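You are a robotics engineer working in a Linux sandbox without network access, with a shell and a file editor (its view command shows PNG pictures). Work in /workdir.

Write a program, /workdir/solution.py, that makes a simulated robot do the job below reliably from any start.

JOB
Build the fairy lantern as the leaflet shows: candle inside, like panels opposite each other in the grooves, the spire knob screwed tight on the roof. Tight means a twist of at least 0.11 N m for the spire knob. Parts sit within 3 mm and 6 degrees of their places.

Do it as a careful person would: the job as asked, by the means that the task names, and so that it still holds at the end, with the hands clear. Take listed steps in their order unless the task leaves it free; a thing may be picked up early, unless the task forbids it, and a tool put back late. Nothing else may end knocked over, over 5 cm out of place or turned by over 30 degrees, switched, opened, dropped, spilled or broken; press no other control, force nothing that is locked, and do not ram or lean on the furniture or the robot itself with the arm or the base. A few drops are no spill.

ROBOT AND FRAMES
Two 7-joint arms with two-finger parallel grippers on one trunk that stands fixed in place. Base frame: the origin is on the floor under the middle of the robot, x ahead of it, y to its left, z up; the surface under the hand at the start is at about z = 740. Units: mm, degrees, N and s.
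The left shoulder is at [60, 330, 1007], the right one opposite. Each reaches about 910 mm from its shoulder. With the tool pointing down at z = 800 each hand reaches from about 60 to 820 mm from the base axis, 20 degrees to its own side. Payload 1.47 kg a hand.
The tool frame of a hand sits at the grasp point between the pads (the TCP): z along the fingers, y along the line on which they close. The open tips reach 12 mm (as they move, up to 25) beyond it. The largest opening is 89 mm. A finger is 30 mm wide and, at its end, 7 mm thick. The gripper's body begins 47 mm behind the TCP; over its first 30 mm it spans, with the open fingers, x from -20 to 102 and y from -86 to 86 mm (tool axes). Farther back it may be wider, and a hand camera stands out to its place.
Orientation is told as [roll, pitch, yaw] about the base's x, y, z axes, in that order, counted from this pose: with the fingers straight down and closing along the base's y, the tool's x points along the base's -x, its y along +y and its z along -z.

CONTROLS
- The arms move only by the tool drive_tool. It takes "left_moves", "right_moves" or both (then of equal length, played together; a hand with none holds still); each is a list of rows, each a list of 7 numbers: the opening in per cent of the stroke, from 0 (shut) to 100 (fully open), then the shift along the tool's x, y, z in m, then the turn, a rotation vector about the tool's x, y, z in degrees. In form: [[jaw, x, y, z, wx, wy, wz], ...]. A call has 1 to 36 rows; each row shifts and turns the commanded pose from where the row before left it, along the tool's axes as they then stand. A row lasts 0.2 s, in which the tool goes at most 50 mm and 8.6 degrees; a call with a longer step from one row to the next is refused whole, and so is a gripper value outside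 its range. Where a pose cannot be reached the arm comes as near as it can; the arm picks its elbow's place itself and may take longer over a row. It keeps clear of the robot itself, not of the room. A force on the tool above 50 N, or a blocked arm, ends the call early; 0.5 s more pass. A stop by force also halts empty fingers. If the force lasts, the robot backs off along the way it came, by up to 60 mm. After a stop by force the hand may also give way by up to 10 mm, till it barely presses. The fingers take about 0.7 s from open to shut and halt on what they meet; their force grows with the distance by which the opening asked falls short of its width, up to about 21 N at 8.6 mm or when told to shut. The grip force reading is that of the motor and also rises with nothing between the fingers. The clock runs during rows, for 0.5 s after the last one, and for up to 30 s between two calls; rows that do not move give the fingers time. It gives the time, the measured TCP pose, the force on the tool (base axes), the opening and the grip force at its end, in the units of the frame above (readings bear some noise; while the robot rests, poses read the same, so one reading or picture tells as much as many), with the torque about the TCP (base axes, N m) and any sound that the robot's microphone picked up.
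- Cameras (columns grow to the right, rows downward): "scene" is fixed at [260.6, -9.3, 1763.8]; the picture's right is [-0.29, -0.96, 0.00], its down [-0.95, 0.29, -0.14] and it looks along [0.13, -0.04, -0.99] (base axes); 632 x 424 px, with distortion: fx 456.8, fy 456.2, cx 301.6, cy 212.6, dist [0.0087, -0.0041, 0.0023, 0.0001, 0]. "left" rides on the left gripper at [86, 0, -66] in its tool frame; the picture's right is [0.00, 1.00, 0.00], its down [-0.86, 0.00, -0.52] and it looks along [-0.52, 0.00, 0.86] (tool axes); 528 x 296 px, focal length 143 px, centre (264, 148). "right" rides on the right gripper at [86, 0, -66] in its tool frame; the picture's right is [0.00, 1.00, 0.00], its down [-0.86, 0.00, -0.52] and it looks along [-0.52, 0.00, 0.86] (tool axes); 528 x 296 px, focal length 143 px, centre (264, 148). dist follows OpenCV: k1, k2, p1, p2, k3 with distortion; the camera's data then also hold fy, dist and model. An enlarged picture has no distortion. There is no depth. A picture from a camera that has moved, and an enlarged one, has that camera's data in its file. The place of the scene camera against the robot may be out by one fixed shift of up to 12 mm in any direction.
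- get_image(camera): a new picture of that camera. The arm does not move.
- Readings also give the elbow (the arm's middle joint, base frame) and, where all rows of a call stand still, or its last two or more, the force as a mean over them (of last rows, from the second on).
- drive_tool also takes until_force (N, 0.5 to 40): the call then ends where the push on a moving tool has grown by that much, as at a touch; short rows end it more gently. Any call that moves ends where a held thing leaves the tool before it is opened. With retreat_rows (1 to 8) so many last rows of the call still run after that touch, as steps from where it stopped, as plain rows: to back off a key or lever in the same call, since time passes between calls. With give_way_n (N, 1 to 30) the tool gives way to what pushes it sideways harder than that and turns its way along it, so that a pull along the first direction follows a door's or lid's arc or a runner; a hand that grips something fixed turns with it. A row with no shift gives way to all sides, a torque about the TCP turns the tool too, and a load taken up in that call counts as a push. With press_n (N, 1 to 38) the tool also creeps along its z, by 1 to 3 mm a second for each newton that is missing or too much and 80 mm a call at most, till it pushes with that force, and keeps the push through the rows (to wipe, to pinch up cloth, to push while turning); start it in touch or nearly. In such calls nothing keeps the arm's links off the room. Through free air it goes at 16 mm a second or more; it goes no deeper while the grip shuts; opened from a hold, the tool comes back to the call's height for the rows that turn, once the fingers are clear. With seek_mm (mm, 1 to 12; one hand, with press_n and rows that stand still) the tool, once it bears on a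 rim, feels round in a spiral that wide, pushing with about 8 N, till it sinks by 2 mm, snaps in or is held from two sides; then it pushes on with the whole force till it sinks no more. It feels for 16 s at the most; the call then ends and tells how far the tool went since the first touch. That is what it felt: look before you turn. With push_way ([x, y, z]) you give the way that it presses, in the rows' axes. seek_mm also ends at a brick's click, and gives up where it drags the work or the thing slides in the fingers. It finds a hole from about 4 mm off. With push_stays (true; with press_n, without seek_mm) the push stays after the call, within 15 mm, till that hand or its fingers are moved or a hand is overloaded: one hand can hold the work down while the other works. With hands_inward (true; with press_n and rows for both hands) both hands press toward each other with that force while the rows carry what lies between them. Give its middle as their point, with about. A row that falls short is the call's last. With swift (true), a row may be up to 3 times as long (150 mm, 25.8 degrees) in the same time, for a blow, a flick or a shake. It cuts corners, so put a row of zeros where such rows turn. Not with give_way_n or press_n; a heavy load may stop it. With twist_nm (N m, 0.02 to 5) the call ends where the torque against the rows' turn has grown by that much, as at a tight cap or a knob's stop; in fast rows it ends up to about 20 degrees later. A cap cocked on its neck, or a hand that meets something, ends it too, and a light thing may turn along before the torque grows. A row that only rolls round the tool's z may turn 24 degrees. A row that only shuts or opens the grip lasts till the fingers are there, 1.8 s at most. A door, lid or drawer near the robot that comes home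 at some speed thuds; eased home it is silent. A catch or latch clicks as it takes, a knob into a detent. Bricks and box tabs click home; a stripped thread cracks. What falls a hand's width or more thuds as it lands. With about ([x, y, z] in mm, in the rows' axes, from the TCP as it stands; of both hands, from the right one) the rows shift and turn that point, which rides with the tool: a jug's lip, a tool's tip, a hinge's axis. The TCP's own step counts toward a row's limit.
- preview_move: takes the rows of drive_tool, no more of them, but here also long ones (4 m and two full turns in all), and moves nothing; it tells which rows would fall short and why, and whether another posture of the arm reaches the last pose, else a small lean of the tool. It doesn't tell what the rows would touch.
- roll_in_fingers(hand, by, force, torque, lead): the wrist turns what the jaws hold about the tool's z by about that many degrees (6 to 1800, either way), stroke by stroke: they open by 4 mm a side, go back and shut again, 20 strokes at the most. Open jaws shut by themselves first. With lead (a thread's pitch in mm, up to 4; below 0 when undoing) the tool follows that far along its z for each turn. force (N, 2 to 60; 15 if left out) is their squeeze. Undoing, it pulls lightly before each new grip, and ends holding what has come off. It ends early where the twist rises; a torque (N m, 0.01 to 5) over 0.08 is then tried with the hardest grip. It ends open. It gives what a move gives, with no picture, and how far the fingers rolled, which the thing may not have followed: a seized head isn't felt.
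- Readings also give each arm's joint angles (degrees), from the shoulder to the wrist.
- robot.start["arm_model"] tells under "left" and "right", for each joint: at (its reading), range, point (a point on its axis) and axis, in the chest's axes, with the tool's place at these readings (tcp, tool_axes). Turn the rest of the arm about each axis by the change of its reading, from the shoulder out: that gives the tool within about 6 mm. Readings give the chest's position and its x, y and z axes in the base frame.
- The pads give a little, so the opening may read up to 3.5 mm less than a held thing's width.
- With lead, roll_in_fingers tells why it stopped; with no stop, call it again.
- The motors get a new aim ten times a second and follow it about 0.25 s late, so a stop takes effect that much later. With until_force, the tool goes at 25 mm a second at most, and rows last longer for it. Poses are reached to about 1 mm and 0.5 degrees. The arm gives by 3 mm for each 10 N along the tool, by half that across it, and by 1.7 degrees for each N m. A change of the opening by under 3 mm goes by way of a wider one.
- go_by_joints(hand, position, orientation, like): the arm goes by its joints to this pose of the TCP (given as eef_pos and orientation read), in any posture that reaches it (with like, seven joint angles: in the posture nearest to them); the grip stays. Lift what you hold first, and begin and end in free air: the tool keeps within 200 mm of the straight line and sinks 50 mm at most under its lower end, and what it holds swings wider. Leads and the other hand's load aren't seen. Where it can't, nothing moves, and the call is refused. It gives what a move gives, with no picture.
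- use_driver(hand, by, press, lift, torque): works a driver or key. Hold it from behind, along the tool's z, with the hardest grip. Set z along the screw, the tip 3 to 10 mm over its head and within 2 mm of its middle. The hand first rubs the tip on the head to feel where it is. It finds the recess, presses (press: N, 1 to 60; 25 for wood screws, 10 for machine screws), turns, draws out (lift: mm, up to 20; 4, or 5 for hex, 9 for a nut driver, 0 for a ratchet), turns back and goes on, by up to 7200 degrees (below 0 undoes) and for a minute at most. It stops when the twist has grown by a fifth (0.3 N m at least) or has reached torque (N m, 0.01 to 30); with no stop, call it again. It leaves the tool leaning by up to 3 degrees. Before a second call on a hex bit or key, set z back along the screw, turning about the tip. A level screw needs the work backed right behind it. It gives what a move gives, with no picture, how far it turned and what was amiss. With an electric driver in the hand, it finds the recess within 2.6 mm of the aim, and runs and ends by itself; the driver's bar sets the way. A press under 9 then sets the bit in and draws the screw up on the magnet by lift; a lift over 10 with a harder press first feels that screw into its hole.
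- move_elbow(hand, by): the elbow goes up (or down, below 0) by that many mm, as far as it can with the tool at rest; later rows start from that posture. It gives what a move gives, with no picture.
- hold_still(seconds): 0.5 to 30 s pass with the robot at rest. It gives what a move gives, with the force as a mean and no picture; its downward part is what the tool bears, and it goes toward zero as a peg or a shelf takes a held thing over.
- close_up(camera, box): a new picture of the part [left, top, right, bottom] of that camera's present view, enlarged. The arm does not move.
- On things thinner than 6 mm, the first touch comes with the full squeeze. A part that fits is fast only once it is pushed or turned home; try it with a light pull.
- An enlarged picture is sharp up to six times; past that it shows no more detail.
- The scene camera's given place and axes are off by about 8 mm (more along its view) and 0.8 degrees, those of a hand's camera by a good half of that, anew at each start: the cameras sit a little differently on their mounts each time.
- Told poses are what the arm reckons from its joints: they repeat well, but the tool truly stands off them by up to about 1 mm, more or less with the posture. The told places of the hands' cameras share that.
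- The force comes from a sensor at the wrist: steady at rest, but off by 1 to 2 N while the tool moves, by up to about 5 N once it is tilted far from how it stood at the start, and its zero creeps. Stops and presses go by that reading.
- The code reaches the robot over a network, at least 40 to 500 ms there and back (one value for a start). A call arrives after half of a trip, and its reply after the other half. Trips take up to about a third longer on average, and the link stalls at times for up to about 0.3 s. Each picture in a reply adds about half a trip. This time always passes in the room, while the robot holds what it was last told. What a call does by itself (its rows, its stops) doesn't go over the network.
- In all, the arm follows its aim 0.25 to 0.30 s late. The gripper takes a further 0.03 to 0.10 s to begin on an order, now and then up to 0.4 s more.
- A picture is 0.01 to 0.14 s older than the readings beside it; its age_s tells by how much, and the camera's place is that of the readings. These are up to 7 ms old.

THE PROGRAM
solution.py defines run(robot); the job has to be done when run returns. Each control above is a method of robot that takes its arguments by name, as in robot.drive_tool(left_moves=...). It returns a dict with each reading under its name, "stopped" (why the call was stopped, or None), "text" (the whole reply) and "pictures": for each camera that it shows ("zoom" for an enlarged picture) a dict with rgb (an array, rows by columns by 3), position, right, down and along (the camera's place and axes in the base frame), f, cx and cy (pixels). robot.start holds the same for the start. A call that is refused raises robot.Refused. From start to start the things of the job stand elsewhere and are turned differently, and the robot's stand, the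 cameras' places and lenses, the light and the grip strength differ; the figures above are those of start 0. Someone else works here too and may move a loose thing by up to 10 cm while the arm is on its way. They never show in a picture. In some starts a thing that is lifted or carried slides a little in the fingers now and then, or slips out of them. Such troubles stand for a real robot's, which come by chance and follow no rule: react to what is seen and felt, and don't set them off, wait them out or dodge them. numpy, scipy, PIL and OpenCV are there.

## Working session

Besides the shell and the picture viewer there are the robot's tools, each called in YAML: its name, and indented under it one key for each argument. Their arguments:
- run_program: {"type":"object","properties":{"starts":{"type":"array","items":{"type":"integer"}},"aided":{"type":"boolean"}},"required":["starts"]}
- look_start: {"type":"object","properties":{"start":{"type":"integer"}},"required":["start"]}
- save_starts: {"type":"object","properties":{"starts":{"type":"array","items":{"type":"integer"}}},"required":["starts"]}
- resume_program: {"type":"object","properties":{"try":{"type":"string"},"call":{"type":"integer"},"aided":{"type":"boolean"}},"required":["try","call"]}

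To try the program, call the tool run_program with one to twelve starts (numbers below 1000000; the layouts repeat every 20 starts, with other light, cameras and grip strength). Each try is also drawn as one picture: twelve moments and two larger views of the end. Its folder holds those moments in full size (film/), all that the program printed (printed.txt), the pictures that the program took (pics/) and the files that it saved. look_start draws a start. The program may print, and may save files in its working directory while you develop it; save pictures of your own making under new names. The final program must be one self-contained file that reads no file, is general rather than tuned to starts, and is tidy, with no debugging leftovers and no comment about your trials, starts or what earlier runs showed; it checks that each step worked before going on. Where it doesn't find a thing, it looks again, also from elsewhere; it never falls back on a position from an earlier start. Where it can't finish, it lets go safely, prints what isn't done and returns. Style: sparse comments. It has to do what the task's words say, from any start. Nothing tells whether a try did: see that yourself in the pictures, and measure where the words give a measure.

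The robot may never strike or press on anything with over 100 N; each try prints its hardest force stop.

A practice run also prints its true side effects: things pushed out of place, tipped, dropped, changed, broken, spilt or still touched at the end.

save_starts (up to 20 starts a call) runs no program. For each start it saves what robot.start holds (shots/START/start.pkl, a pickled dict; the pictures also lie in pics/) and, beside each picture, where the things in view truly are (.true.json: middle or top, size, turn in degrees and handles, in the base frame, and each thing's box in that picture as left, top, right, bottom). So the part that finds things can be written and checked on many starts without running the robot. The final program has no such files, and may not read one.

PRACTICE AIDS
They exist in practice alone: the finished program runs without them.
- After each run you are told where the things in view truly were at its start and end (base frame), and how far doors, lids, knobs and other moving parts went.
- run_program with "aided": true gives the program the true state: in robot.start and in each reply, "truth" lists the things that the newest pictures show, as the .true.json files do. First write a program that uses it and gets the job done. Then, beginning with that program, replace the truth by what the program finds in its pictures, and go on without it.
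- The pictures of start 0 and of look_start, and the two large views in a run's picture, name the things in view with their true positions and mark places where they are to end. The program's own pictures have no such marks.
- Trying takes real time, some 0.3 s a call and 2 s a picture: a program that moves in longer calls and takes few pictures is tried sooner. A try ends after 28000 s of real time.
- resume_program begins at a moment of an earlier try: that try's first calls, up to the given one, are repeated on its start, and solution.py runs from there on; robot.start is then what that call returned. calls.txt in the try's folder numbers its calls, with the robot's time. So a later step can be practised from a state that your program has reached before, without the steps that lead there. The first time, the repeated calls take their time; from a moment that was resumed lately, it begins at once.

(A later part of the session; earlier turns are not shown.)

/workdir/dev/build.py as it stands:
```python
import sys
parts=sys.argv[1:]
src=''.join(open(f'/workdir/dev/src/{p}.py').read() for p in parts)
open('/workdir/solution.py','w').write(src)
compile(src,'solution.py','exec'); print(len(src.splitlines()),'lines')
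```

View /tmp/m1.png

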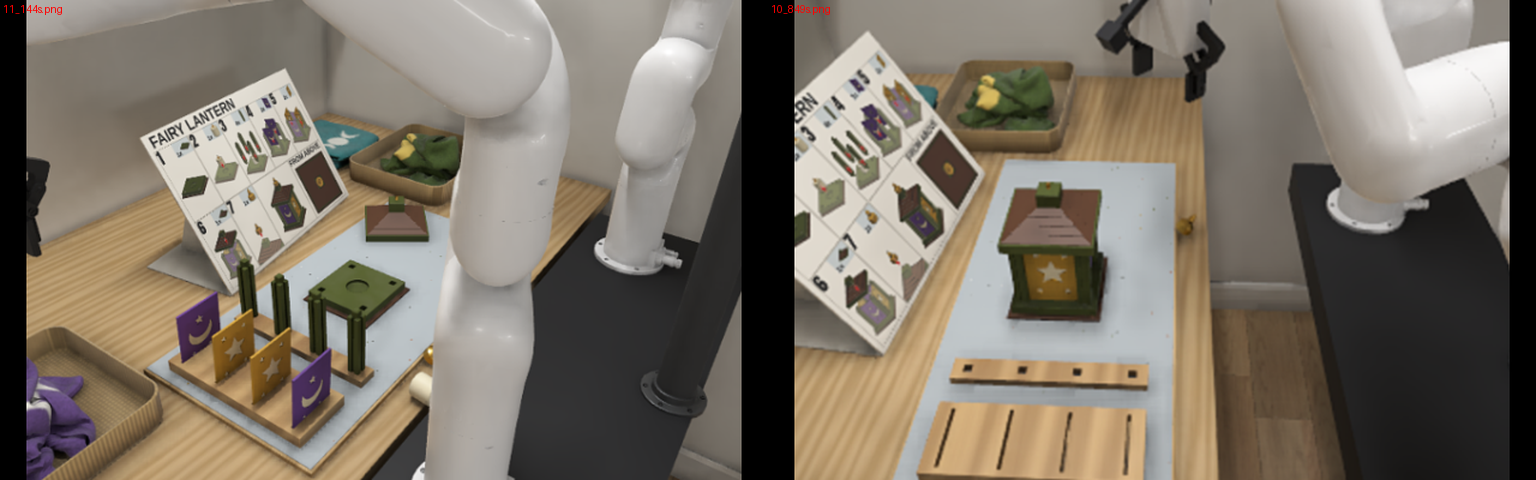

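```bash
cd /workdir; ls; ls dev dev/src; wc -l dev/src/*.py; cat dev/mk.sh; cat dev/ed.py
```

```text
dev
dump.py
dump.txt
dump2.py
pics
runs
shots
solution.py
start0
dev:
build.py
cal1.py
cal2.py
ed.py
lg.sh
lib0.py
mk.sh
mont.py
mounts.py
off.py
off2.py
rect.py
slips.py
src
summ.py

dev/src:
a_head.py
b_shapes.py
c_vision.py
d_arm.py
e_bench.py
f_job.py
z_data.py
z_debug.py
z_exp.py
  111 dev/src/a_head.py
  139 dev/src/b_shapes.py
  218 dev/src/c_vision.py
  151 dev/src/d_arm.py
  308 dev/src/e_bench.py
  306 dev/src/f_job.py
   61 dev/src/z_data.py
  104 dev/src/z_debug.py
   30 dev/src/z_exp.py
 1428 total
cd /workdir; python3 dev/build.py a_head b_shapes c_vision d_arm e_bench f_job $@
def sub(f,a,b):
    p=f'/workdir/dev/src/{f}.py'; s=open(p).read(); assert s.count(a)==1,(f,a,s.count(a)); open(p,'w').write(s.replace(a,b))
def between(f,a,b,new):
    """replace from a up to (not including) b"""
    p=f'/workdir/dev/src/{f}.py'; s=open(p).read(); i=s.index(a); j=s.index(b,i+1) if b else len(s); open(p,'w').write(s[:i]+new+s[j:])
```

```bash
cd /workdir; cat dev/src/a_head.py dev/src/b_shapes.py
```

```text
"""Builds the fairy lantern: candle, posts, moon panels, star panels, roof, spire knob.

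Poses are 4x4 matrices in the base frame (mm). A part's own frame has its origin at the
middle of its foot and z up its height.
"""
import collections
import functools

import cv2
import numpy as np
from scipy.spatial import ConvexHull
from scipy.spatial.transform import Rotation

TABLE_Z = 740.0
X, Y, Z = np.eye(3)
DOWN = np.diag([-1.0, 1.0, -1.0])


class Trouble(Exception):
    """A step cannot go on as planned."""


class Lost(Trouble):
    """A part has to be looked for again."""

    def __init__(self, part, why):
        super().__init__(f"a {part.kind.name} {why}")
        self.part = part


# ---------------------------------------------------------------- geometry

def norm(v):
    return np.linalg.norm(v, axis=-1)


def dot(a, b):
    return np.sum(a * b, axis=-1)


def unit(v):
    v = np.asarray(v, float)
    return v / np.maximum(norm(v), 1e-9)[..., None]


def wrap(angle, period=360.0):
    return (angle + period / 2) % period - period / 2


def rot(degrees):
    return cv2.Rodrigues(np.radians(np.asarray(degrees, float)))[0]


def rotvec(R):
    return Rotation.from_matrix(R[:3, :3]).as_rotvec(degrees=True)


def rot_between(a, b):
    return rot(unit(np.cross(a, b)) * angle_between(a, b))


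def angle_between(a, b):
    return np.degrees(np.arctan2(norm(np.cross(a, b)), np.dot(a, b)))


def heading(v):
    return np.degrees(np.arctan2(v[1], v[0]))


def pose(p=(0, 0, 0), R=np.eye(3)):
    T = np.eye(4)
    T[:3, :3], T[:3, 3] = R, p
    return T


def inv(T):
    return np.linalg.inv(T)


def carry(T, points):
    return np.asarray(points, float) @ T[:3, :3].T + T[:3, 3]


def shifted(T, by):
    return pose(T[:3, 3] + by, T[:3, :3])


def at_height(T, z):
    return shifted(T, Z * (z - T[2, 3]))


def twisted(T, twist, about):
    """T shifted by twist[:3] and turned by twist[3:] (degrees) about a point."""
    R = rot(twist[3:])
    return pose(about + twist[:3] - R @ about, R) @ T


def lean(T):
    return angle_between(T[:3, 2], Z)


def tool_axes(yaw, pitch=0.0):
    """Fingers down; a positive pitch tips the hand so that its camera rises."""
    return rot(Z * yaw) @ rot(Y * pitch) @ DOWN


def yaw_and_tip(R):
    tip = rot_between(-Z, R[:3, 2])
    return heading(-tip.T @ R[:3, 0]), rotvec(tip)


# ---------------------------------------------------------------- shapes

def prism(profile, middle=(0, 0)):
    """Corners of a convex solid with rectangular sections (half x, half y, z)."""
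    return np.array([(middle[0] + i * a, middle[1] + j * b, z)
                     for a, b, z in profile for i in (-1, 1) for j in (-1, 1)], float)


def square(profile, middle=(0, 0)):
    return prism([(a, a, z) for a, z in profile], middle)


def lathe(profile, sides=32):
    turn = np.arange(sides) * 2 * np.pi / sides
    return np.array([(r * np.cos(t), r * np.sin(t), z) for r, z in profile for t in turn])


class Shape:
    """A union of convex solids, with sample points along its edges.

    Marks are the corners of dark holes in upward faces, given anticlockwise.
    """

    def __init__(self, solids, spacing=2.5, marks=()):
        self.corners = np.vstack(solids)
        self.middle = (self.corners.min(0) + self.corners.max(0)) / 2
        self.radius = norm(self.corners - self.middle).max()
        planes, edges = [], []
        for corners in solids:
            hull = ConvexHull(corners)
            planes.append(np.unique(hull.equations.round(5) + 0.0, axis=0))
            normals = hull.equations[:, :3]
            for i, others in enumerate(hull.neighbors):
                for k, j in enumerate(others):
                    if i < j and normals[i] @ normals[j] < 0.9995:
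                        a, b = corners[np.delete(hull.simplices[i], k)]
                        edges.append((a, b, normals[i], normals[j], np.zeros(3)))
        for ring in marks:
            for a, b in zip(ring, np.roll(ring, -1, 0)):
                edges.append((a, b, Z, Z, unit(np.cross(Z, b - a))))
        self.planes = np.vstack(planes)
        self.first_plane = np.cumsum([0] + [len(p) for p in planes[:-1]])
        rows = []
        for a, b, n1, n2, hole in edges:
            count = max(1, round(norm(b - a) / spacing))
            along = (np.arange(count)[:, None] + 0.5) / count
            shared = np.r_[unit(b - a), n1, n2, hole, norm(b - a) / count]
            rows.append(np.c_[a + (b - a) * along, np.tile(shared, (count, 1))])
        rows = np.vstack(rows)
        self.point, self.tangent, self.face1, self.face2, self.hole = np.split(rows[:, :15], 5, 1)
        self.length = rows[:, 15]
        self.is_mark = self.hole.any(1)
        self.is_crease = self.is_mark | (dot(self.face1, self.face2) < 0.85)
        self.outward = np.where(self.is_mark[:, None], self.hole, self.face1 + self.face2)

    def edges_from(self, eye):
        """For each sample: the sight line, the way across the edge, and how many of its faces show."""
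        sight = unit(self.point - eye)
        across = unit(np.cross(self.tangent, sight))
        across *= np.sign(dot(across, self.outward))[..., None]
        return sight, across, (dot(sight, self.face1) < 0) * 1 + (dot(sight, self.face2) < 0)

    def blocks(self, eye, points):
        """Whether the shape lies on the lines from the eye to the points (own frame)."""
        blocked = norm(np.cross(unit(points - eye), self.middle - eye)) < self.radius
        if blocked.any():
            start = self.planes[:, :3] @ eye + self.planes[:, 3]
            slope = (points[blocked] - eye) @ self.planes[:, :3].T + 1e-12
            t = -start / slope
            enter = np.maximum.reduceat(np.where(slope < 0, t, 0.0), self.first_plane, 1)
            leave = np.minimum.reduceat(np.where(slope > 0, t, 1.0), self.first_plane, 1)
            blocked[blocked] = (np.maximum(enter, 0) < np.minimum(leave, 1)).any(1)
        return blocked

    def distance(self, points):
        """A lower bound of the points' distance from the shape, below 0 inside."""
        side = points @ self.planes[:, :3].T + self.planes[:, 3]
        return np.maximum.reduceat(side, self.first_plane, 1).min(1)


class Kind(Shape):
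    """A kind of part.

    Symmetry is the turn about z that leaves it the same, 0 if it is round. The rough solid and the
    main colours are what a search looks for.
    """

    def __init__(self, name, symmetry, solids, rough, main_colours, other_colours=(), **options):
        super().__init__(solids, **options)
        self.name, self.symmetry, self.height = name, symmetry, self.corners[:, 2].max()
        self.main_colours, self.colours = main_colours, main_colours + other_colours
        self.rough = Shape([rough], spacing=self.radius / 3)


QUADRANTS = np.array([(1, 1), (-1, 1), (-1, -1), (1, -1)])
POST_PITCH, TENON, RECESS_DEPTH, ROOF_TOP = 85.0, 10.0, 6.0, 60.0

BASE = Kind("base", 90, [square([(65, 0), (65, 2), (63, 6)]), square([(59, 6), (59, 20)])],
            square([(59, 6), (59, 20)]), ("green",), ("brown", "tile"),
            marks=[np.c_[q * POST_PITCH / 2 + QUADRANTS * 5.45, [20] * 4] for q in QUADRANTS])
POST = Kind("post", 90,
            [square([(3.4, 0), (5, 1.6), (5, 118.4), (3.4, 120)])]
            + [square([(2.4, 10), (3.4, 11), (3.4, 109), (2.4, 110)], q * 5.65) for q in QUADRANTS],
            square([(9, 10), (9, 115)]), ("green",), spacing=2.0)
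MOON, STAR = (Kind(name, 180, [prism([(1.6, 34.3, 0), (1.6, 37.3, 3), (1.6, 37.3, 99)])],
                   prism([(1.5, 37, 12), (1.5, 37, 99)]), (colour,), spacing=1.5)
              for name, colour in (("moon panel", "purple"), ("star panel", "amber")))
CANDLE = Kind("candle", 0,
              [lathe([(16.7, 0), (18.5, 1.8), (18.5, 35), (16.7, 37)]),
               lathe([(2.2, 37), (4, 41.7), (2.8, 47.8), (0.5, 53)], 16)],
              lathe([(18.5, 0), (18.5, 37)], 8), ("cream", "glare"), ("amber",), spacing=1.5)
KNOB = Kind("spire knob", 0,
            [lathe([(11.9, 0), (13.6, 1.7), (13.6, 13.6), (4.4, 18.4)]),
             lathe([(3.1, 18.4), (6.4, 24.6), (0.7, 38)], 16)],
            lathe([(13.5, 0), (13.5, 14), (3, 30)], 8), ("amber",), ("glare",), spacing=1.2)
ROOF = Kind("roof", 90,
            [square([(61, 0), (61, 14)]), square([(58, 14), (15, 40)]), square([(15, 40), (15, 59.4), (14.4, 60)]),
             lathe([(3, 60), (3, 67), (2.2, 68)], 12)],
            square([(58, 14), (15, 40)]), ("tile",), ("green", "amber"))


def tip_reach(opening):
    """How far the finger tips stand beyond the TCP; they swing on 55 mm links."""
    return np.sqrt(55.0 ** 2 - (opening / 2 - 8.9) ** 2) - 30.0


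@functools.lru_cache(None)
def fingers(opening):
    """Both fingers in the tool frame, for a whole number of mm."""
    tip, half = tip_reach(opening), opening / 2
    sections = ((15, 8, tip, 8, tip - 46), (10, 15, tip - 10, 15, tip - 46), (16, 22, tip - 36, 45, -75))
    return Shape([np.array([(i * a, side * (half + j * thick), z) for thick, z in ((t0, z0), (t1, z1))
                            for i in (-1, 1) for j in (0, 1)])
                  for a, t0, z0, t1, z1 in sections for side in (-1, 1)], spacing=8)


HAND = Shape([prism([(22, 50, -47), (40, 55, -90), (50, 55, -150), (50, 55, -260)]),
              prism([(25, 24, -47), (25, 24, -110)], (85, 0))], spacing=15)
COLUMN = Shape([lathe([(70, 0), (70, 340)], 12)], spacing=30)
```

```bash
cd /workdir; cat dev/src/c_vision.py
```

```text
# ---------------------------------------------------------------- vision

# Middle and spread of log(red / green) and log(blue / green), with the board as neutral.
COLOURS = {
    "green": (-0.02, -0.48, 0.045, 0.12),
    "purple": (0.39, 0.45, 0.10, 0.18),
    "amber": (0.32, -0.82, 0.06, 0.16),
    "tile": (0.35, -0.24, 0.04, 0.06),
    "cream": (0.10, -0.18, 0.025, 0.045),
    "brown": (0.20, -0.13, 0.035, 0.04),
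    "wood": (0.21, -0.31, 0.03, 0.055),
    "grey": (0.01, -0.01, 0.03, 0.05),
}


def sample(image, pixels):
    flat = pixels.reshape(-1, 2).astype(np.float32)
    grid = np.resize(flat, (len(flat) // 1024 + 1, 1024, 2))
    values = cv2.remap(image, grid, None, cv2.INTER_LINEAR, borderMode=cv2.BORDER_REPLICATE)
    return values.reshape(-1, *image.shape[2:])[:len(flat)].reshape(*pixels.shape[:-1], *image.shape[2:])


class View:
    """A hand camera's picture, placed by the tool's pose and the arm's present calibration."""

    def __init__(self, arm, picture):
        self.arm, self.tool, self.fingers = arm, arm.tool, fingers(round(arm.opening))
        self.f, self.centre = picture["f"], np.array([picture["cx"], picture["cy"]]) - 0.5
        self.rgb = cv2.GaussianBlur(picture["rgb"].astype(np.float32), (0, 0), 0.7)
        self.size = np.array(self.rgb.shape[1::-1])
        self.maps = {}

    @property
    def pose(self):
        return self.tool @ self.arm.mount

    def project(self, points):
        seen = carry(inv(self.pose), points)
        return seen[..., :2] / np.maximum(seen[..., 2:], 1) * self.f + self.centre

    def shows(self, points, others=()):
        """Whether the points are in the picture and hidden neither by the fingers nor by the others."""
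        pixels = self.project(points)
        clear = ((pixels > 3) & (pixels < self.size - 4)).all(-1)
        for shape, T in [(self.fingers, self.tool), *others]:
            clear[clear] = ~shape.blocks(carry(inv(T), self.pose[:3, 3]), carry(inv(T), points[clear]))
        return clear

    def chroma(self):
        logs = np.log(self.rgb * self.arm.balance.astype(np.float32) + 5)
        return logs[..., 0] - logs[..., 1], logs[..., 2] - logs[..., 1]

    def map(self, colours):
        """For each pixel, how likely it has one of the colours."""
        key = colours, tuple(self.arm.balance)
        if key not in self.maps:
            u, v = self.chroma()
            likes = {name: (1 + (((u - a) / da) ** 2 + ((v - b) / db) ** 2) / 6) ** -4
                     for name, (a, b, da, db) in COLOURS.items()}
            likes["cream"] *= np.clip((self.rgb[..., 0] - 45) / 40, 0, 1) ** 2
            likes["glare"] = 5 * np.clip((self.rgb[..., 0] - 238) / 12, 0, 1) * np.clip((u - v - 0.03) / 0.04, 0, 1)
            self.maps[key] = sum(likes[name] for name in colours) / (sum(likes.values()) + 0.003)
        return self.maps[key]


class Edges:
    """A part's expected edges in a view, with the picture's edges found across each of them."""

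    def __init__(self, kind, T, view, spread, others, sunk):
        eye = carry(inv(T), view.pose[:3, 3])
        sight, across, faces = kind.edges_from(eye)
        keep = (faces == 1) | ((faces == 2) & kind.is_crease & (kind.is_mark | (spread < 1.5)))
        keep &= kind.point[:, 2] >= sunk
        near = kind.point + 0.1 * across - 0.6 * sight
        keep[keep] = ~kind.blocks(eye, near[keep])
        keep[keep] = view.shows(carry(T, near[keep]), others)
        point, across, sight = kind.point[keep], across[keep], sight[keep]
        self.view, self.point, self.across = view, carry(T, point), across @ T[:3, :3].T
        self.outer = ~kind.blocks(eye, point + across + 300 * sight) | kind.is_mark[keep]
        pixel = view.project(self.point)
        way = view.project(self.point + 0.1 * self.across) * 10 - pixel * 10
        scale = norm(way)[:, None]
        self.length = kind.length[keep] * norm(np.cross(kind.tangent[keep], sight))
        self.weight = self.length * np.where(self.outer, 1, 0.3) / (8 + 20 / scale[:, 0] ** 2)
        self.spread = np.maximum(spread, 0.7 / scale)
        step = np.maximum(self.spread / 3.5, 0.6 / scale)
        offsets = np.arange(-12, 13) * step

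        def along(image, at):
            return sample(image, pixel[:, None] + at[..., None] * way[:, None])

        profile = along(view.rgb, offsets)
        slope = norm(profile[:, 2:] - profile[:, :-2])
        before, here, after = slope[:, :-2], slope[:, 1:-1], slope[:, 2:]
        peak = (here > before) & (here >= after)
        self.offset = offsets[:, 2:-2] + step * peak * (after - before) / np.maximum(
            2 * (2 * here - before - after), 1e-6)
        contrast = here / (norm(profile[:, 2:-2]) + 40) * np.maximum(1, 1 / (step * scale))
        gap = np.maximum(1.2 * step, 2 / scale)
        inside = along(view.map(kind.colours), self.offset - gap)
        outside = along(view.map(kind.colours), self.offset + gap) * ~kind.is_mark[keep, None]
        self.merit = (peak * contrast ** 2 / (contrast ** 2 + 0.08 ** 2) * (0.03 + inside)
                      * (1 - 0.8 * outside * self.outer[:, None]))

    def match(self, moved):
        """How sure each sample is of an edge, and that edge's offset, once the samples have moved so far."""
        share = self.merit * np.exp(-0.5 * ((self.offset - moved[:, None]) / self.spread) ** 2)
        total = share.sum(1)
        return total / (total + 0.1), (share * self.offset).sum(1) / (total + 1e-9)

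    def slopes(self, frame):
        """How the samples move across their edges with a shift and a turn along the frame's axes."""
        arm, across = carry(inv(frame), self.point), self.across @ frame[:3, :3]
        return np.c_[across, np.radians(np.cross(arm, across))]


class Fit:
    """Fits a part's pose to the edges in some views.

    The pose may leave the guess by about `freedom` (mm and degrees, along the frame's axes); the search
    begins `begin` away from it. The lowest `sunk` mm of the part are taken as hidden. `riders` are the kinds
    and places of parts that move with it. With `calibrate`, the camera's mount is fitted too. `score` is the
    share of the outline that was found, `seen` its length.
    """

    def __init__(self, kind, guess, views, freedom, frame=None, others=(), sunk=0.0, riders=(),
                 begin=np.zeros(6), spread=5.0, calibrate=False):
        frame = guess @ pose(kind.middle) if frame is None else frame
        stiffness = np.r_[freedom, [5, 5, 5, 0.6, 0.6, 0.6] if calibrate else [1e-4] * 6] ** -2.0
        state, mount = np.r_[begin, np.zeros(6)], views[0].arm.mount

        def placed():
            return frame @ pose(state[:3], rot(state[3:6])) @ inv(frame) @ guess

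        for spread in np.geomspace(spread, 0.35, 2 + round(2 * np.log(spread / 0.35))):
            group = [(kind, placed())] + [(rider, placed() @ place) for rider, place in riders]
            found = [Edges(*member, view, spread, [*others, *group[:k], *group[k + 1:]], sunk)
                     for view in views for k, member in enumerate(group)]
            slopes = [np.c_[e.slopes(frame @ pose(state[:3])), -e.slopes(e.view.pose)] for e in found]
            change = np.zeros(12)
            for _ in range(5):
                matrix, vector = np.diag(stiffness), -stiffness * state
                for edges, J in zip(found, slopes):
                    sure, offset = edges.match(J @ change)
                    weighted = J.T * (sure * edges.weight / max(1, spread) ** 2)
                    matrix, vector = matrix + weighted @ J, vector + weighted @ offset
                change = np.linalg.solve(matrix, vector)
            turn = rotvec(rot(change[3:6]) @ rot(state[3:6]))
            state += change
            state[3:6] = turn
            if calibrate:
                views[0].arm.mount = mount @ pose(state[6:9], rot(state[9:]))
        self.guess, self.pose, self.moved = guess, placed(), state[:6]
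        matched, outline = [], []
        for edges, J in zip(found, slopes):
            edges.spread = np.maximum(edges.spread, 0.6)
            matched.append(edges.match(J @ change)[0] @ (edges.length * edges.outer))
            outline.append(edges.length @ edges.outer)
        matched, outline = np.reshape([matched, outline], (2, len(views), -1)).sum(2)
        self.scores, self.seen = matched / (outline + 3), sum(outline)
        self.score = sum(matched) / (self.seen + 15)


KICKS = np.array([(1, 0, 0, 0, 1, 1), (0, 1, 0, -1, 0, -1), (0, 0, 1, 1, -1, 0)])


def best_fit(kind, guesses, views, freedom, **options):
    """The best fit from several guesses, shaken to get off edges that only look right."""
    best = max((Fit(kind, guess, views, freedom, **options) for guess in guesses), key=lambda fit: fit.score)
    options["spread"] = 1.4
    for kick in np.r_[KICKS, -KICKS] * np.minimum(freedom, 2.0):
        trial = Fit(kind, best.guess, views, freedom, begin=best.moved + kick, **options)
        if trial.score > best.score + 0.01:
            best = trial
    return best


def search(kind, views, rests, region):
    """Likely poses of a part, best first, by the contrast of its colours across its rough outline.

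    Each rest is a pose that the part may have, wherever it is in the region (x0, x1, y0, y1).
    """
    step = np.clip(kind.rough.radius / 8, 3.5, 8)
    grid = np.mgrid[region[0]:region[1]:step, region[2]:region[3]:step].reshape(2, -1).T
    maps = [view.map(kind.main_colours) for view in views]
    nearby = [cv2.dilate(cv2.blur(m, (3, 3)), np.ones((int(2 * step),) * 2)) for m in maps]
    ranked = []
    for rest in rests:
        middles = np.c_[grid, np.full(len(grid), carry(rest, kind.rough.middle)[2])]
        shown = np.array([view.shows(middles) for view in views])
        hits = np.array([sample(m, view.project(middles)) for m, view in zip(nearby, views)])
        likely = (hits * shown).sum(0) > 0.45 * shown.sum(0)
        origins, shown = middles[likely] - rest[:3, :3] @ kind.rough.middle, shown[:, likely]
        total = np.zeros(len(origins))
        for view, colour, here in zip(views, maps, shown):
            if here.any():
                eyes = (view.pose[:3, 3] - origins[here]) @ rest[:3, :3]
                sight, across, faces = kind.rough.edges_from(eyes[:, None])
                length = (faces == 1) * kind.rough.length * np.sqrt(1.001 - dot(sight, kind.rough.tangent) ** 2)
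                which, edge = np.nonzero(length)
                point = origins[here][which] + kind.rough.point[edge] @ rest[:3, :3].T
                gap = 0.8 * step * across[which, edge] @ rest[:3, :3].T
                contrast = sample(colour, view.project(point - gap)) - sample(colour, view.project(point + gap))
                total[here] += np.bincount(which, contrast * length[which, edge]) / length.sum(1)
        total /= shown.sum(0) + 0.5
        ranked += [(total[i], pose(origins[i], rest[:3, :3])) for i in np.argsort(-total)[:150] if total[i] > 0.08]
    return apart(sorted(ranked, key=lambda entry: -entry[0]), kind, 22)


def apart(ranked, kind, distance):
    """The (score, pose) pairs that are not within that distance of an earlier one."""
    kept = []
    for score, T in ranked:
        if all(norm(carry(T, kind.middle) - carry(other, kind.middle)) > distance for _, other in kept):
            kept.append((score, T))
    return kept
```

```bash
cd /workdir; cat dev/src/d_arm.py
```

```text
# ---------------------------------------------------------------- arms

STROKE, STRAIGHT_ELBOW = 88.8, 23.0
ROOM = np.array([1, 1.5, 1, 1.5, 1, 1.5, 1])
MOUNT = pose((86, 0, -66), rot(-Y * 31.13) @ rot(Z * 90))


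class Linkage:
    """One arm's kinematics, for choosing postures."""

    def __init__(self, model, chest):
        self.at = np.array(model["at"], float)
        self.points = np.array(model["point"], float) + chest
        self.axes = unit(model["axis"])
        self.limits = np.array(model["range"], float)
        self.limits[3, 0] = STRAIGHT_ELBOW
        self.tool = pose(np.array(model["tcp"]) + chest, np.array(model["tool_axes"]).T)
        self.sense = np.sign(self.axes[0, 2])

    def bearing(self, T):
        return heading(T[:3, 3] - self.points[0])

    def forward(self, joints):
        T, points, axes = np.eye(4), [], []
        for point, axis, angle in zip(self.points, self.axes, joints - self.at):
            points.append(carry(T, point))
            axes.append(T[:3, :3] @ axis)
            R = rot(axis * angle)
            T = T @ pose(point - R @ point, R)
        return T @ self.tool, np.array(points), np.array(axes)

    def posture(self, T):
        """Elbow-up joint angles for a tool pose, and their least margin to the limits."""
        bearing, yaw = self.bearing(T), yaw_and_tip(T)[0]
        joints = np.array([self.sense * bearing, 5, 0, 120, 0, 55, wrap(self.sense * (bearing - yaw) + 180)])
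        ease = np.array([1, 1, 0.3, 1, 0.7, 1, 1])
        for _ in range(60):
            now, points, axes = self.forward(joints)
            error = np.r_[T[:3, 3] - now[:3, 3], 300 * np.radians(rotvec(T[:3, :3] @ now[:3, :3].T))]
            if norm(error) < 0.5:
                joints[6] = wrap(joints[6])
                return joints, (np.minimum(joints - self.limits[:, 0], self.limits[:, 1] - joints) * ROOM).min()
            J = np.r_[np.cross(axes, now[:3, 3] - points).T, 300 * axes.T] * ease
            step = np.degrees(ease * (J.T @ np.linalg.solve(J @ J.T + 400 * np.eye(6), error)))
            joints = joints + step * min(1, 20 / np.abs(step).max())
        return joints, -180.0


class Arm:
    def __init__(self, robot, side):
        self.robot, self.side = robot, side
        self.linkage = Linkage(robot.start["arm_model"][side], np.array(robot.start["chest position"]))
        self.mount = MOUNT.copy()
        self.balance = np.ones(3)
        self.read(robot.start)
        self.aim, self.jaw = self.tool, STROKE
        self.load, self.hold, self.parked = None, None, False
        self.outward = np.sign(self.linkage.points[0, 1])

    def read(self, reply):
        if self.side + "_eef_pos" in reply:
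            def get(name):
                return np.array(reply[f"{self.side}_{name}"], float)
            turn = Rotation.from_euler("xyz", get("orientation"), degrees=True).as_matrix()
            self.tool = pose(get("eef_pos"), turn @ DOWN)
            self.force, self.moment = get("wrist_force"), get("moment")
            self.opening, self.joints, self.elbow = float(get("opening")), get("joint angles"), get("elbow")
        return reply

    def row(self, step=np.eye(4)):
        return [float(v) for v in (min(100, 100 * self.jaw / STROKE), *step[:3, 3] / 1000, *rotvec(step))]

    def drive(self, rows, **options):
        """Plays the rows; returns why they were stopped, or None."""
        for first in range(0, len(rows), 36):
            moves = {self.side + "_moves": rows[first:first + 36]}
            stopped = self.read(self.robot.drive_tool(**moves, **options))["stopped"]
            if stopped:
                self.aim = self.tool
                return stopped
        return None

    def line(self, start, goal, joints, step):
        """Poses along a straight line, turning the way round that the last joint allows."""
        (yaw0, tip0), (yaw1, tip1) = yaw_and_tip(start), yaw_and_tip(goal)
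        shift, turn = goal[:3, 3] - start[:3, 3], wrap(yaw1 - yaw0)
        if abs(turn) > 15 or norm(shift[:2]) > 40:
            end = self.linkage.posture(goal)[0]
            swing = wrap(self.linkage.bearing(goal) - self.linkage.bearing(start))
            allowed = swing - self.linkage.sense * (end[6] - joints[6])
            turn, joints = allowed + wrap(turn - allowed), end
        count = int(np.ceil(max(norm(shift) / step, (abs(turn) + norm(tip1 - tip0)) / 8, 1e-3)))
        return [pose(start[:3, 3] + s * shift, rot(tip0 + s * (tip1 - tip0)) @ tool_axes(yaw0 + s * turn))
                for s in np.arange(1, count + 1) / count], joints

    def move(self, *goals, step=40.0, rest=0, **options):
        path, joints = [self.aim], self.joints
        for goal in goals:
            more, joints = self.line(path[-1], goal, joints, step)
            path += more
        self.aim = path[-1]
        rows = [self.row(inv(a) @ b) for a, b in zip(path, path[1:])]
        return self.drive(rows + [self.row()] * rest, **options)

    def off(self, goal):
        """How far the tool is from a pose, a degree counting as 1.5 mm."""
        return max(norm(self.tool[:3, 3] - goal[:3, 3]), 1.5 * norm(rotvec(inv(goal) @ self.tool)))

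    def error(self, goal, point):
        """The shift that would bring a point of the tool to where it is at the goal."""
        return carry(goal, point) - carry(self.tool, point)

    def settle(self, goal, point=np.zeros(3)):
        """A short free move, corrected for what the joints' friction leaves over at a point of the tool."""
        stopped = self.move(goal, step=15, rest=2)
        for _ in range(4):
            if not stopped and norm(self.error(goal, point) * (1, 1, 0.3)) > 0.35:
                stopped = self.move(shifted(self.aim, 0.8 * self.error(goal, point)), rest=1)
        return stopped

    def swing(self, goal):
        """Goes by joints into the elbow-up posture."""
        angles = Rotation.from_matrix(goal[:3, :3] @ DOWN).as_euler("xyz", degrees=True)
        self.read(self.robot.go_by_joints(hand=self.side, position=goal[:3, 3].tolist(), orientation=angles.tolist(),
                                          like=self.linkage.posture(goal)[0].tolist()))
        self.aim = self.tool

    def grip(self, opening):
        self.jaw = opening
        self.drive([self.row()] * 2)

    def aiming_at(self, point, distance, yaw, pitch=0.0):
        """The tool pose that puts the point in the middle of the picture."""
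        R = tool_axes(yaw, pitch)
        return pose(point - R @ carry(self.mount, Z * distance), R)

    def look(self, points, margin=12.0):
        """A picture, enlarged to hold the points with that margin (mm) round them."""
        whole = self.robot.start["pictures"][self.side]
        size = np.array(whole["rgb"].shape[1::-1], float)
        seen = carry(inv(self.tool @ self.mount), points)
        depth = np.maximum(seen[:, 2:], 20)
        pixels = seen[:, :2] / depth * whole["f"] + (whole["cx"], whole["cy"])
        low = np.clip(pixels - margin * whole["f"] / depth, 0, size).min(0)
        high = np.clip(pixels + margin * whole["f"] / depth, 0, size).max(0)
        half = size / 2 * np.clip(((high - low) / size).max(), 1 / 6, 0.98)
        middle = np.clip((low + high) / 2, half, size - half)
        box = np.r_[middle - half, middle + half].round().astype(int).tolist()
        return View(self, self.read(self.robot.close_up(camera=self.side, box=box))["pictures"]["zoom"])
```

```bash
cd /workdir; cat dev/src/e_bench.py
```

```text
# ---------------------------------------------------------------- the bench

HIGH = 1090.0
BENCH = (120, 780, -600, 560)
STATIONS = {"left": ((500, 380), (350, 230), (500, 80)), "right": ((430, -370), (500, -220), (360, -70))}
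NUMBERS = {ROOF: 1, POST: 4, MOON: 2, STAR: 2, KNOB: 1, CANDLE: 1}
RACK_DEPTH = {POST: 11.0, MOON: 17.0, STAR: 17.0}
FOUND, GLIMPSED = 0.5, 0.3


class Part:
    """A part where it was last seen; `place` is where it belongs on the base, once it is built in."""

    def __init__(self, kind, T):
        self.kind, self.pose, self.place = kind, T, None

    @property
    def middle(self):
        return carry(self.pose, self.kind.middle)

    @property
    def corners(self):
        return carry(self.pose, self.kind.corners)


def gap(a, A, b, B):
    """About the distance between two placed shapes."""
    rough = norm(carry(A, a.middle) - carry(B, b.middle)) - a.radius - b.radius
    if rough > 60:
        return rough
    between = inv(A) @ B
    return min(a.distance(carry(between, b.point)).min(), b.distance(carry(inv(between), a.point)).min())


def turned_over(kind, T, tilt, count):
    """An upright pose tilted in `count` directions about the part's body."""
    body = carry(T, kind.rough.middle)
    return [twisted(T, np.r_[0, 0, 0, rot(Z * 360 * k / count) @ X * tilt], body) for k in range(count)]


class Bench:
    """Knows what stands where, and takes the arms about between it."""

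    def __init__(self, robot):
        self.robot, self.arms = robot, [Arm(robot, "left"), Arm(robot, "right")]
        self.base, self.parts, self.board_z = None, [], TABLE_Z
        feet = [arm.linkage.points[0, :2] for arm in self.arms] + [(-40, 0)]
        self.fixtures = [(COLUMN, pose((*foot, TABLE_Z))) for foot in feet]

    def others(self, *but):
        for arm in self.arms:
            if arm.load:
                arm.load.pose = arm.tool @ arm.hold
        for part in self.parts:
            if part.place is not None:
                part.pose = self.base.pose @ part.place
        return [(part.kind, part.pose) for part in self.parts if part not in but]

    # ------------------------------------------------------------ moving

    def cost(self, arm, T, opening, but=None):
        """How awkward a tool pose is: near a joint's limit, near an obstacle, or with the camera outward."""
        hand = (fingers(round(opening)), HAND)
        gaps = [min(gap(piece, T, shape, S) for piece in hand)
                for shape, S in self.others(but, arm.load) + self.fixtures]
        gaps = np.array(gaps + [min(carry(T, piece.corners)[:, 2].min() for piece in hand) - TABLE_Z])
        margin = arm.linkage.posture(T)[1]
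        outward = norm((T @ arm.mount)[:2, 3] - self.base.pose[:2, 3]) - norm(T[:2, 3] - self.base.pose[:2, 3])
        across = max(0, -arm.outward * arm.linkage.bearing(T) - 55)
        return (20 * np.exp(-np.maximum(gaps, 0) / 8).sum() + (max(0, 45 - margin) / 6) ** 2 + 0.04 * outward
                + (across / 6) ** 2 + 1000 * (gaps.min() < 0 or margin < 10))

    def clear_height(self, arm, goal):
        start, top = arm.aim, TABLE_Z + 100
        way = start[:2, 3] + np.linspace(0, 1, 20)[:, None] * (goal[:2, 3] - start[:2, 3])
        for kind, T in self.others(arm.load):
            if norm(way - T[:2, 3]).min() < 260:
                top = max(top, carry(T, kind.corners)[:, 2].max())
        carried = [fingers(0).corners, HAND.corners] + ([carry(arm.hold, arm.load.kind.corners)] if arm.load else [])
        hang = max((-np.vstack(carried) @ T[2, :3]).max() for T in (start, goal))
        return top + hang + 22

    def travel(self, arm, goal):
        """Up, across and down, with the other arm out of the way."""
        for other in self.arms:
            if other is not arm and not other.parked:
                self.park(other)
        arm.parked = False
        self.cross(arm, goal)

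    def cross(self, arm, goal):
        """Goes straight, or by joints where that keeps the elbow from wandering."""
        clear = self.clear_height(arm, goal)
        low, high = (max(arm.aim[2, 3], goal[2, 3], z) for z in (clear, clear + 50))
        joints, margin = arm.linkage.posture(at_height(goal, high))
        far = not arm.load and margin > 10 and np.abs(joints - arm.joints).max() > 70
        for by_joints in (far, not far):
            try:
                if by_joints:
                    if arm.aim[2, 3] < clear + 49:
                        arm.move(at_height(arm.aim, clear + 50))
                    arm.swing(at_height(goal, max(goal[2, 3], clear + 50)))
                    stopped = arm.move(goal, rest=2)
                else:
                    stopped = arm.move(at_height(arm.aim, low), at_height(goal, low), goal, rest=2,
                                       step=30 if arm.load else 45)
            except self.robot.Refused:
                continue
            self.check_grip(arm)
            if not stopped and arm.off(goal) < 8:
                return
            arm.aim = arm.tool
        raise Trouble(f"the {arm.side} arm does not reach its goal")

    def check_grip(self, arm):
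        if arm.load and arm.opening < 1.2:
            self.others()
            part, arm.load = arm.load, None
            raise Lost(part, "slipped out of the fingers")

    def parking(self, arm):
        if arm.outward > 0:
            return pose((430, 620, HIGH), tool_axes(180))
        return pose((520, min(-340, self.base.pose[1, 3] - 430) if self.base else -340, HIGH), tool_axes(180))

    def park(self, arm):
        self.cross(arm, self.parking(arm))
        arm.parked = True

    def wake(self):
        for arm in self.arms:
            arm.move(at_height(arm.tool, HIGH))
            arm.swing(self.parking(arm))
            arm.parked = True

    # ------------------------------------------------------------ looking

    def survey(self):
        """Pictures of the whole bench from above."""
        views = []
        for arm in self.arms:
            arm.jaw = STROKE
            for x, y in STATIONS[arm.side]:
                self.travel(arm, arm.aiming_at(np.array([x, y, TABLE_Z]), 430, 90, 30))
                views.append(arm.look(prism([(330, 200, TABLE_Z)], (450, y - 20)), 0))
        return views

    def viewpoints(self, arm, part, count, distance=270.0):
        """Tool poses that show a part from different sides."""
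        options, others = [], self.others(part, arm.load)
        for yaw in range(0, 360, 30):
            T = arm.aiming_at(part.middle, distance, yaw + 15)
            eye, points = (T @ arm.mount)[:3, 3], carry(part.pose, part.kind.rough.point)
            hidden = np.zeros(len(points), bool)
            for shape, S in others:
                hidden |= shape.blocks(carry(inv(S), eye), carry(inv(S), points))
            turn = abs(wrap(yaw - yaw_and_tip(arm.aim)[0]))
            options.append((self.cost(arm, T, STROKE) + 20 * hidden.mean() + 0.01 * turn, yaw, T))
        chosen = []
        for cost, yaw, T in sorted(options, key=lambda option: option[0]):
            if cost < 1000 and all(abs(wrap(yaw - earlier)) >= 60 for earlier, _ in chosen):
                chosen.append((yaw, T))
        if not chosen:
            raise Trouble(f"the {part.kind.name} cannot be seen from near")
        return [T for _, T in chosen[:count]]

    def rests(self, kind):
        """The poses in which a loose part may rest, apart from where."""
        if kind.symmetry == 0:
            upright = [pose(Z * z) for z in (TABLE_Z, self.board_z)]
            return upright + [T for rest in upright for T in turned_over(kind, rest, 90, 6)]
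        z = self.board_z + (2 if kind in RACK_DEPTH else 0)
        return [pose(Z * z, rot(Z * yaw)) for yaw in range(-kind.symmetry // 2, kind.symmetry // 2, 30 if kind is POST else 10)]

    def recognise(self, kind, guess, views, but=None):
        """The best fit of a loose part near a guess; a round one may also be tilted or lying."""
        views = [view for view in views if view.shows(carry(guess, kind.rough.corners)).mean() > 0.4] or views
        options = dict(others=self.others(but), sunk=RACK_DEPTH.get(kind, 0))
        freedom = [10, 10, 10, 20, 20, 1e-3] if kind.symmetry == 0 else [10, 10, 5, 4, 4, 15]
        fit = best_fit(kind, [guess], views, freedom, **options)
        if kind.symmetry == 0 and fit.score < 0.72:
            upright = pose(carry(guess, kind.rough.middle) - kind.rough.middle)
            guesses = [fit.pose, upright, *turned_over(kind, upright, 35, 6), *turned_over(kind, upright, 90, 10)]
            fit = best_fit(kind, guesses, views, freedom, **options)
        return fit

    def spot(self, kind, views, count, region=BENCH, but=None):
        """The poses of up to `count` parts of a kind that are not known yet, best first."""
        known = self.others(but)
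        candidates = [T for _, T in search(kind, views, self.rests(kind), region)
                      if all(shape.distance(carry(inv(S) @ T, [kind.rough.middle]))[0] > 6 for shape, S in known)]
        fits = [self.recognise(kind, T, views, but) for T in candidates[:count + 2]]
        ranked = sorted(((fit.score, fit.pose) for fit in fits if fit.score > FOUND), key=lambda entry: -entry[0])
        return [T for _, T in apart(ranked, kind, 15)[:count]]

    def take_stock(self, views):
        for kind, number in NUMBERS.items():
            missing = number - sum(part.kind is kind for part in self.parts)
            if missing:
                self.parts += [Part(kind, T) for T in self.spot(kind, views, missing)]

    def look_round(self, arm, part, also=np.empty((0, 3))):
        arm.jaw, views = STROKE, []
        for T in self.viewpoints(arm, part, 2):
            self.travel(arm, T)
            views.append(arm.look(np.vstack([part.corners, also]), 20))
        return views

    def examine(self, arm, part):
        """Measures a loose part from near; returns the views."""
        views = self.look_round(arm, part)
        fit = self.recognise(part.kind, part.pose, views, part)
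        if fit.scores.min() < FOUND:
            raise Lost(part, "is not where it was")
        part.pose = fit.pose
        return views

    def find_again(self, part):
        """Looks round where a part was, then over the whole bench."""
        arm = min(self.arms, key=lambda arm: abs(part.middle[1] - 0.8 * arm.linkage.points[0, 1]) + 200 * bool(arm.load))
        arm.jaw = arm.jaw if arm.load else STROKE
        (x, y), views = part.middle[:2], []
        part.pose = at_height(pose(part.pose[:3, 3]), self.board_z)
        for T in self.viewpoints(arm, part, 2, distance=330):
            self.travel(arm, T)
            views.append(arm.look(prism([(130, 130, self.board_z + 20)], (x, y)), 10))
        found = self.spot(part.kind, views, 1, (x - 160, x + 160, y - 160, y + 160), part)
        found = found or self.spot(part.kind, self.survey(), 1, but=part)
        if not found:
            self.parts.remove(part)
            raise Trouble(f"a {part.kind.name} is nowhere to be seen")
        part.pose = found[0]

    # ------------------------------------------------------------ getting to know the bench

    def explore(self):
        self.wake()
        for _ in range(2):
            views = self.survey()
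            for arm in self.arms:
                arm.balance = board_balance([view for view in views if view.arm is arm])
            self.board_z = TABLE_Z + 8
            found = self.spot(BASE, views, 1)
            if found:
                break
        else:
            raise Trouble("the base is nowhere to be seen")
        self.base = Part(BASE, found[0])
        self.parts.append(self.base)
        for arm in self.arms[::-1]:
            self.calibrate(arm, [view for view in views if view.arm is arm])
        self.board_z = self.base.pose[2, 3]
        self.take_stock(views)
        self.fixtures.append(find_board(views, self.base.pose))
        for part in self.parts:
            if part.kind in RACK_DEPTH:
                stand = prism([(30, 25 + part.kind.corners[:, 1].max() / 2, z) for z in (-5, RACK_DEPTH[part.kind])])
                self.fixtures.append((Shape([stand], spacing=10), part.pose))

    def calibrate(self, arm, far_views):
        """Finds how the camera sits on the hand, from views of the base at many turns of the wrist."""
        for _ in range(3):
            top, views = carry(self.base.pose, Z * BASE.height), []
            bearing = arm.linkage.bearing(pose(top))
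            for turn, pitch, distance in ((45, 0, 220), (130, 0, 85), (130, 30, 140),
                                          (230, 30, 140), (225, 0, 220), (310, 0, 85)):
                R = tool_axes(bearing + arm.outward * turn, pitch)
                self.travel(arm, pose(top - distance * R[:, 2], R))
                views.append(arm.look(self.base.corners, 20))
            level = pose(self.base.pose[:3, 3], rot(Z * wrap(heading(self.base.pose[:3, 0]), 90)))
            arm.mount = MOUNT
            fit = Fit(BASE, level, views, [20, 20, 10, 0.1, 0.1, 10], spread=7, calibrate=True)
            if fit.scores.min() > FOUND:
                self.base.pose = Fit(BASE, fit.pose, views + far_views, [5, 5, 5, 0.1, 0.1, 5],
                                     spread=2, calibrate=True).pose
                return
            arm.mount = MOUNT
            self.find_again(self.base)
        raise Trouble(f"the {arm.side} camera does not show the base well")


def board_balance(views):
    """Channel gains that make the board grey: it is the bluest of the bright things."""
    pixels = np.vstack([view.rgb[::3, ::3].reshape(-1, 3) for view in views]) + 1
    pixels = pixels[(pixels.min(1) > np.percentile(pixels.min(1), 60)) & (pixels.max(1) < 250)]
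    blueness = pixels[:, 2] / pixels[:, 0]
    pixels = pixels[blueness > 0.96 * np.percentile(blueness, 90)]
    return np.median(pixels[:, 1:2] / pixels, axis=0)


def find_board(views, base):
    """The board as a box: the bright grey patch round the base."""
    step, z = 2.0, base[2, 3]
    grid = np.mgrid[BENCH[0]:BENCH[1]:step, BENCH[2]:BENCH[3]:step, z:z + 1].transpose(1, 2, 3, 0)[:, :, 0]
    votes = np.zeros(grid.shape[:2])
    for view in views:
        pixels = view.project(grid)
        inside = ((pixels > 0) & (pixels < view.size - 1)).all(-1)
        bright = sample(view.rgb[..., 2], pixels) > 0.55 * np.median(view.rgb[..., 0])
        votes += inside * bright * (sample(view.map(("grey",)), pixels) - 0.5)
    _, labels = cv2.connectedComponents(cv2.morphologyEx((votes > 0.1).astype(np.uint8), cv2.MORPH_OPEN, np.ones((3, 3))))
    near = labels[(norm(grid - base[:3, 3]) < 130) & (labels > 0)]
    patch = grid[labels == np.bincount(near, minlength=1).argmax()][:, :2]
    middle, size, angle = cv2.minAreaRect(patch.astype(np.float32))
    box = prism([(size[0] / 2 + 3, size[1] / 2 + 3, height) for height in (TABLE_Z - 5, z)])
    return Shape([box], spacing=4), pose((*middle, 0), rot(Z * angle))
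```

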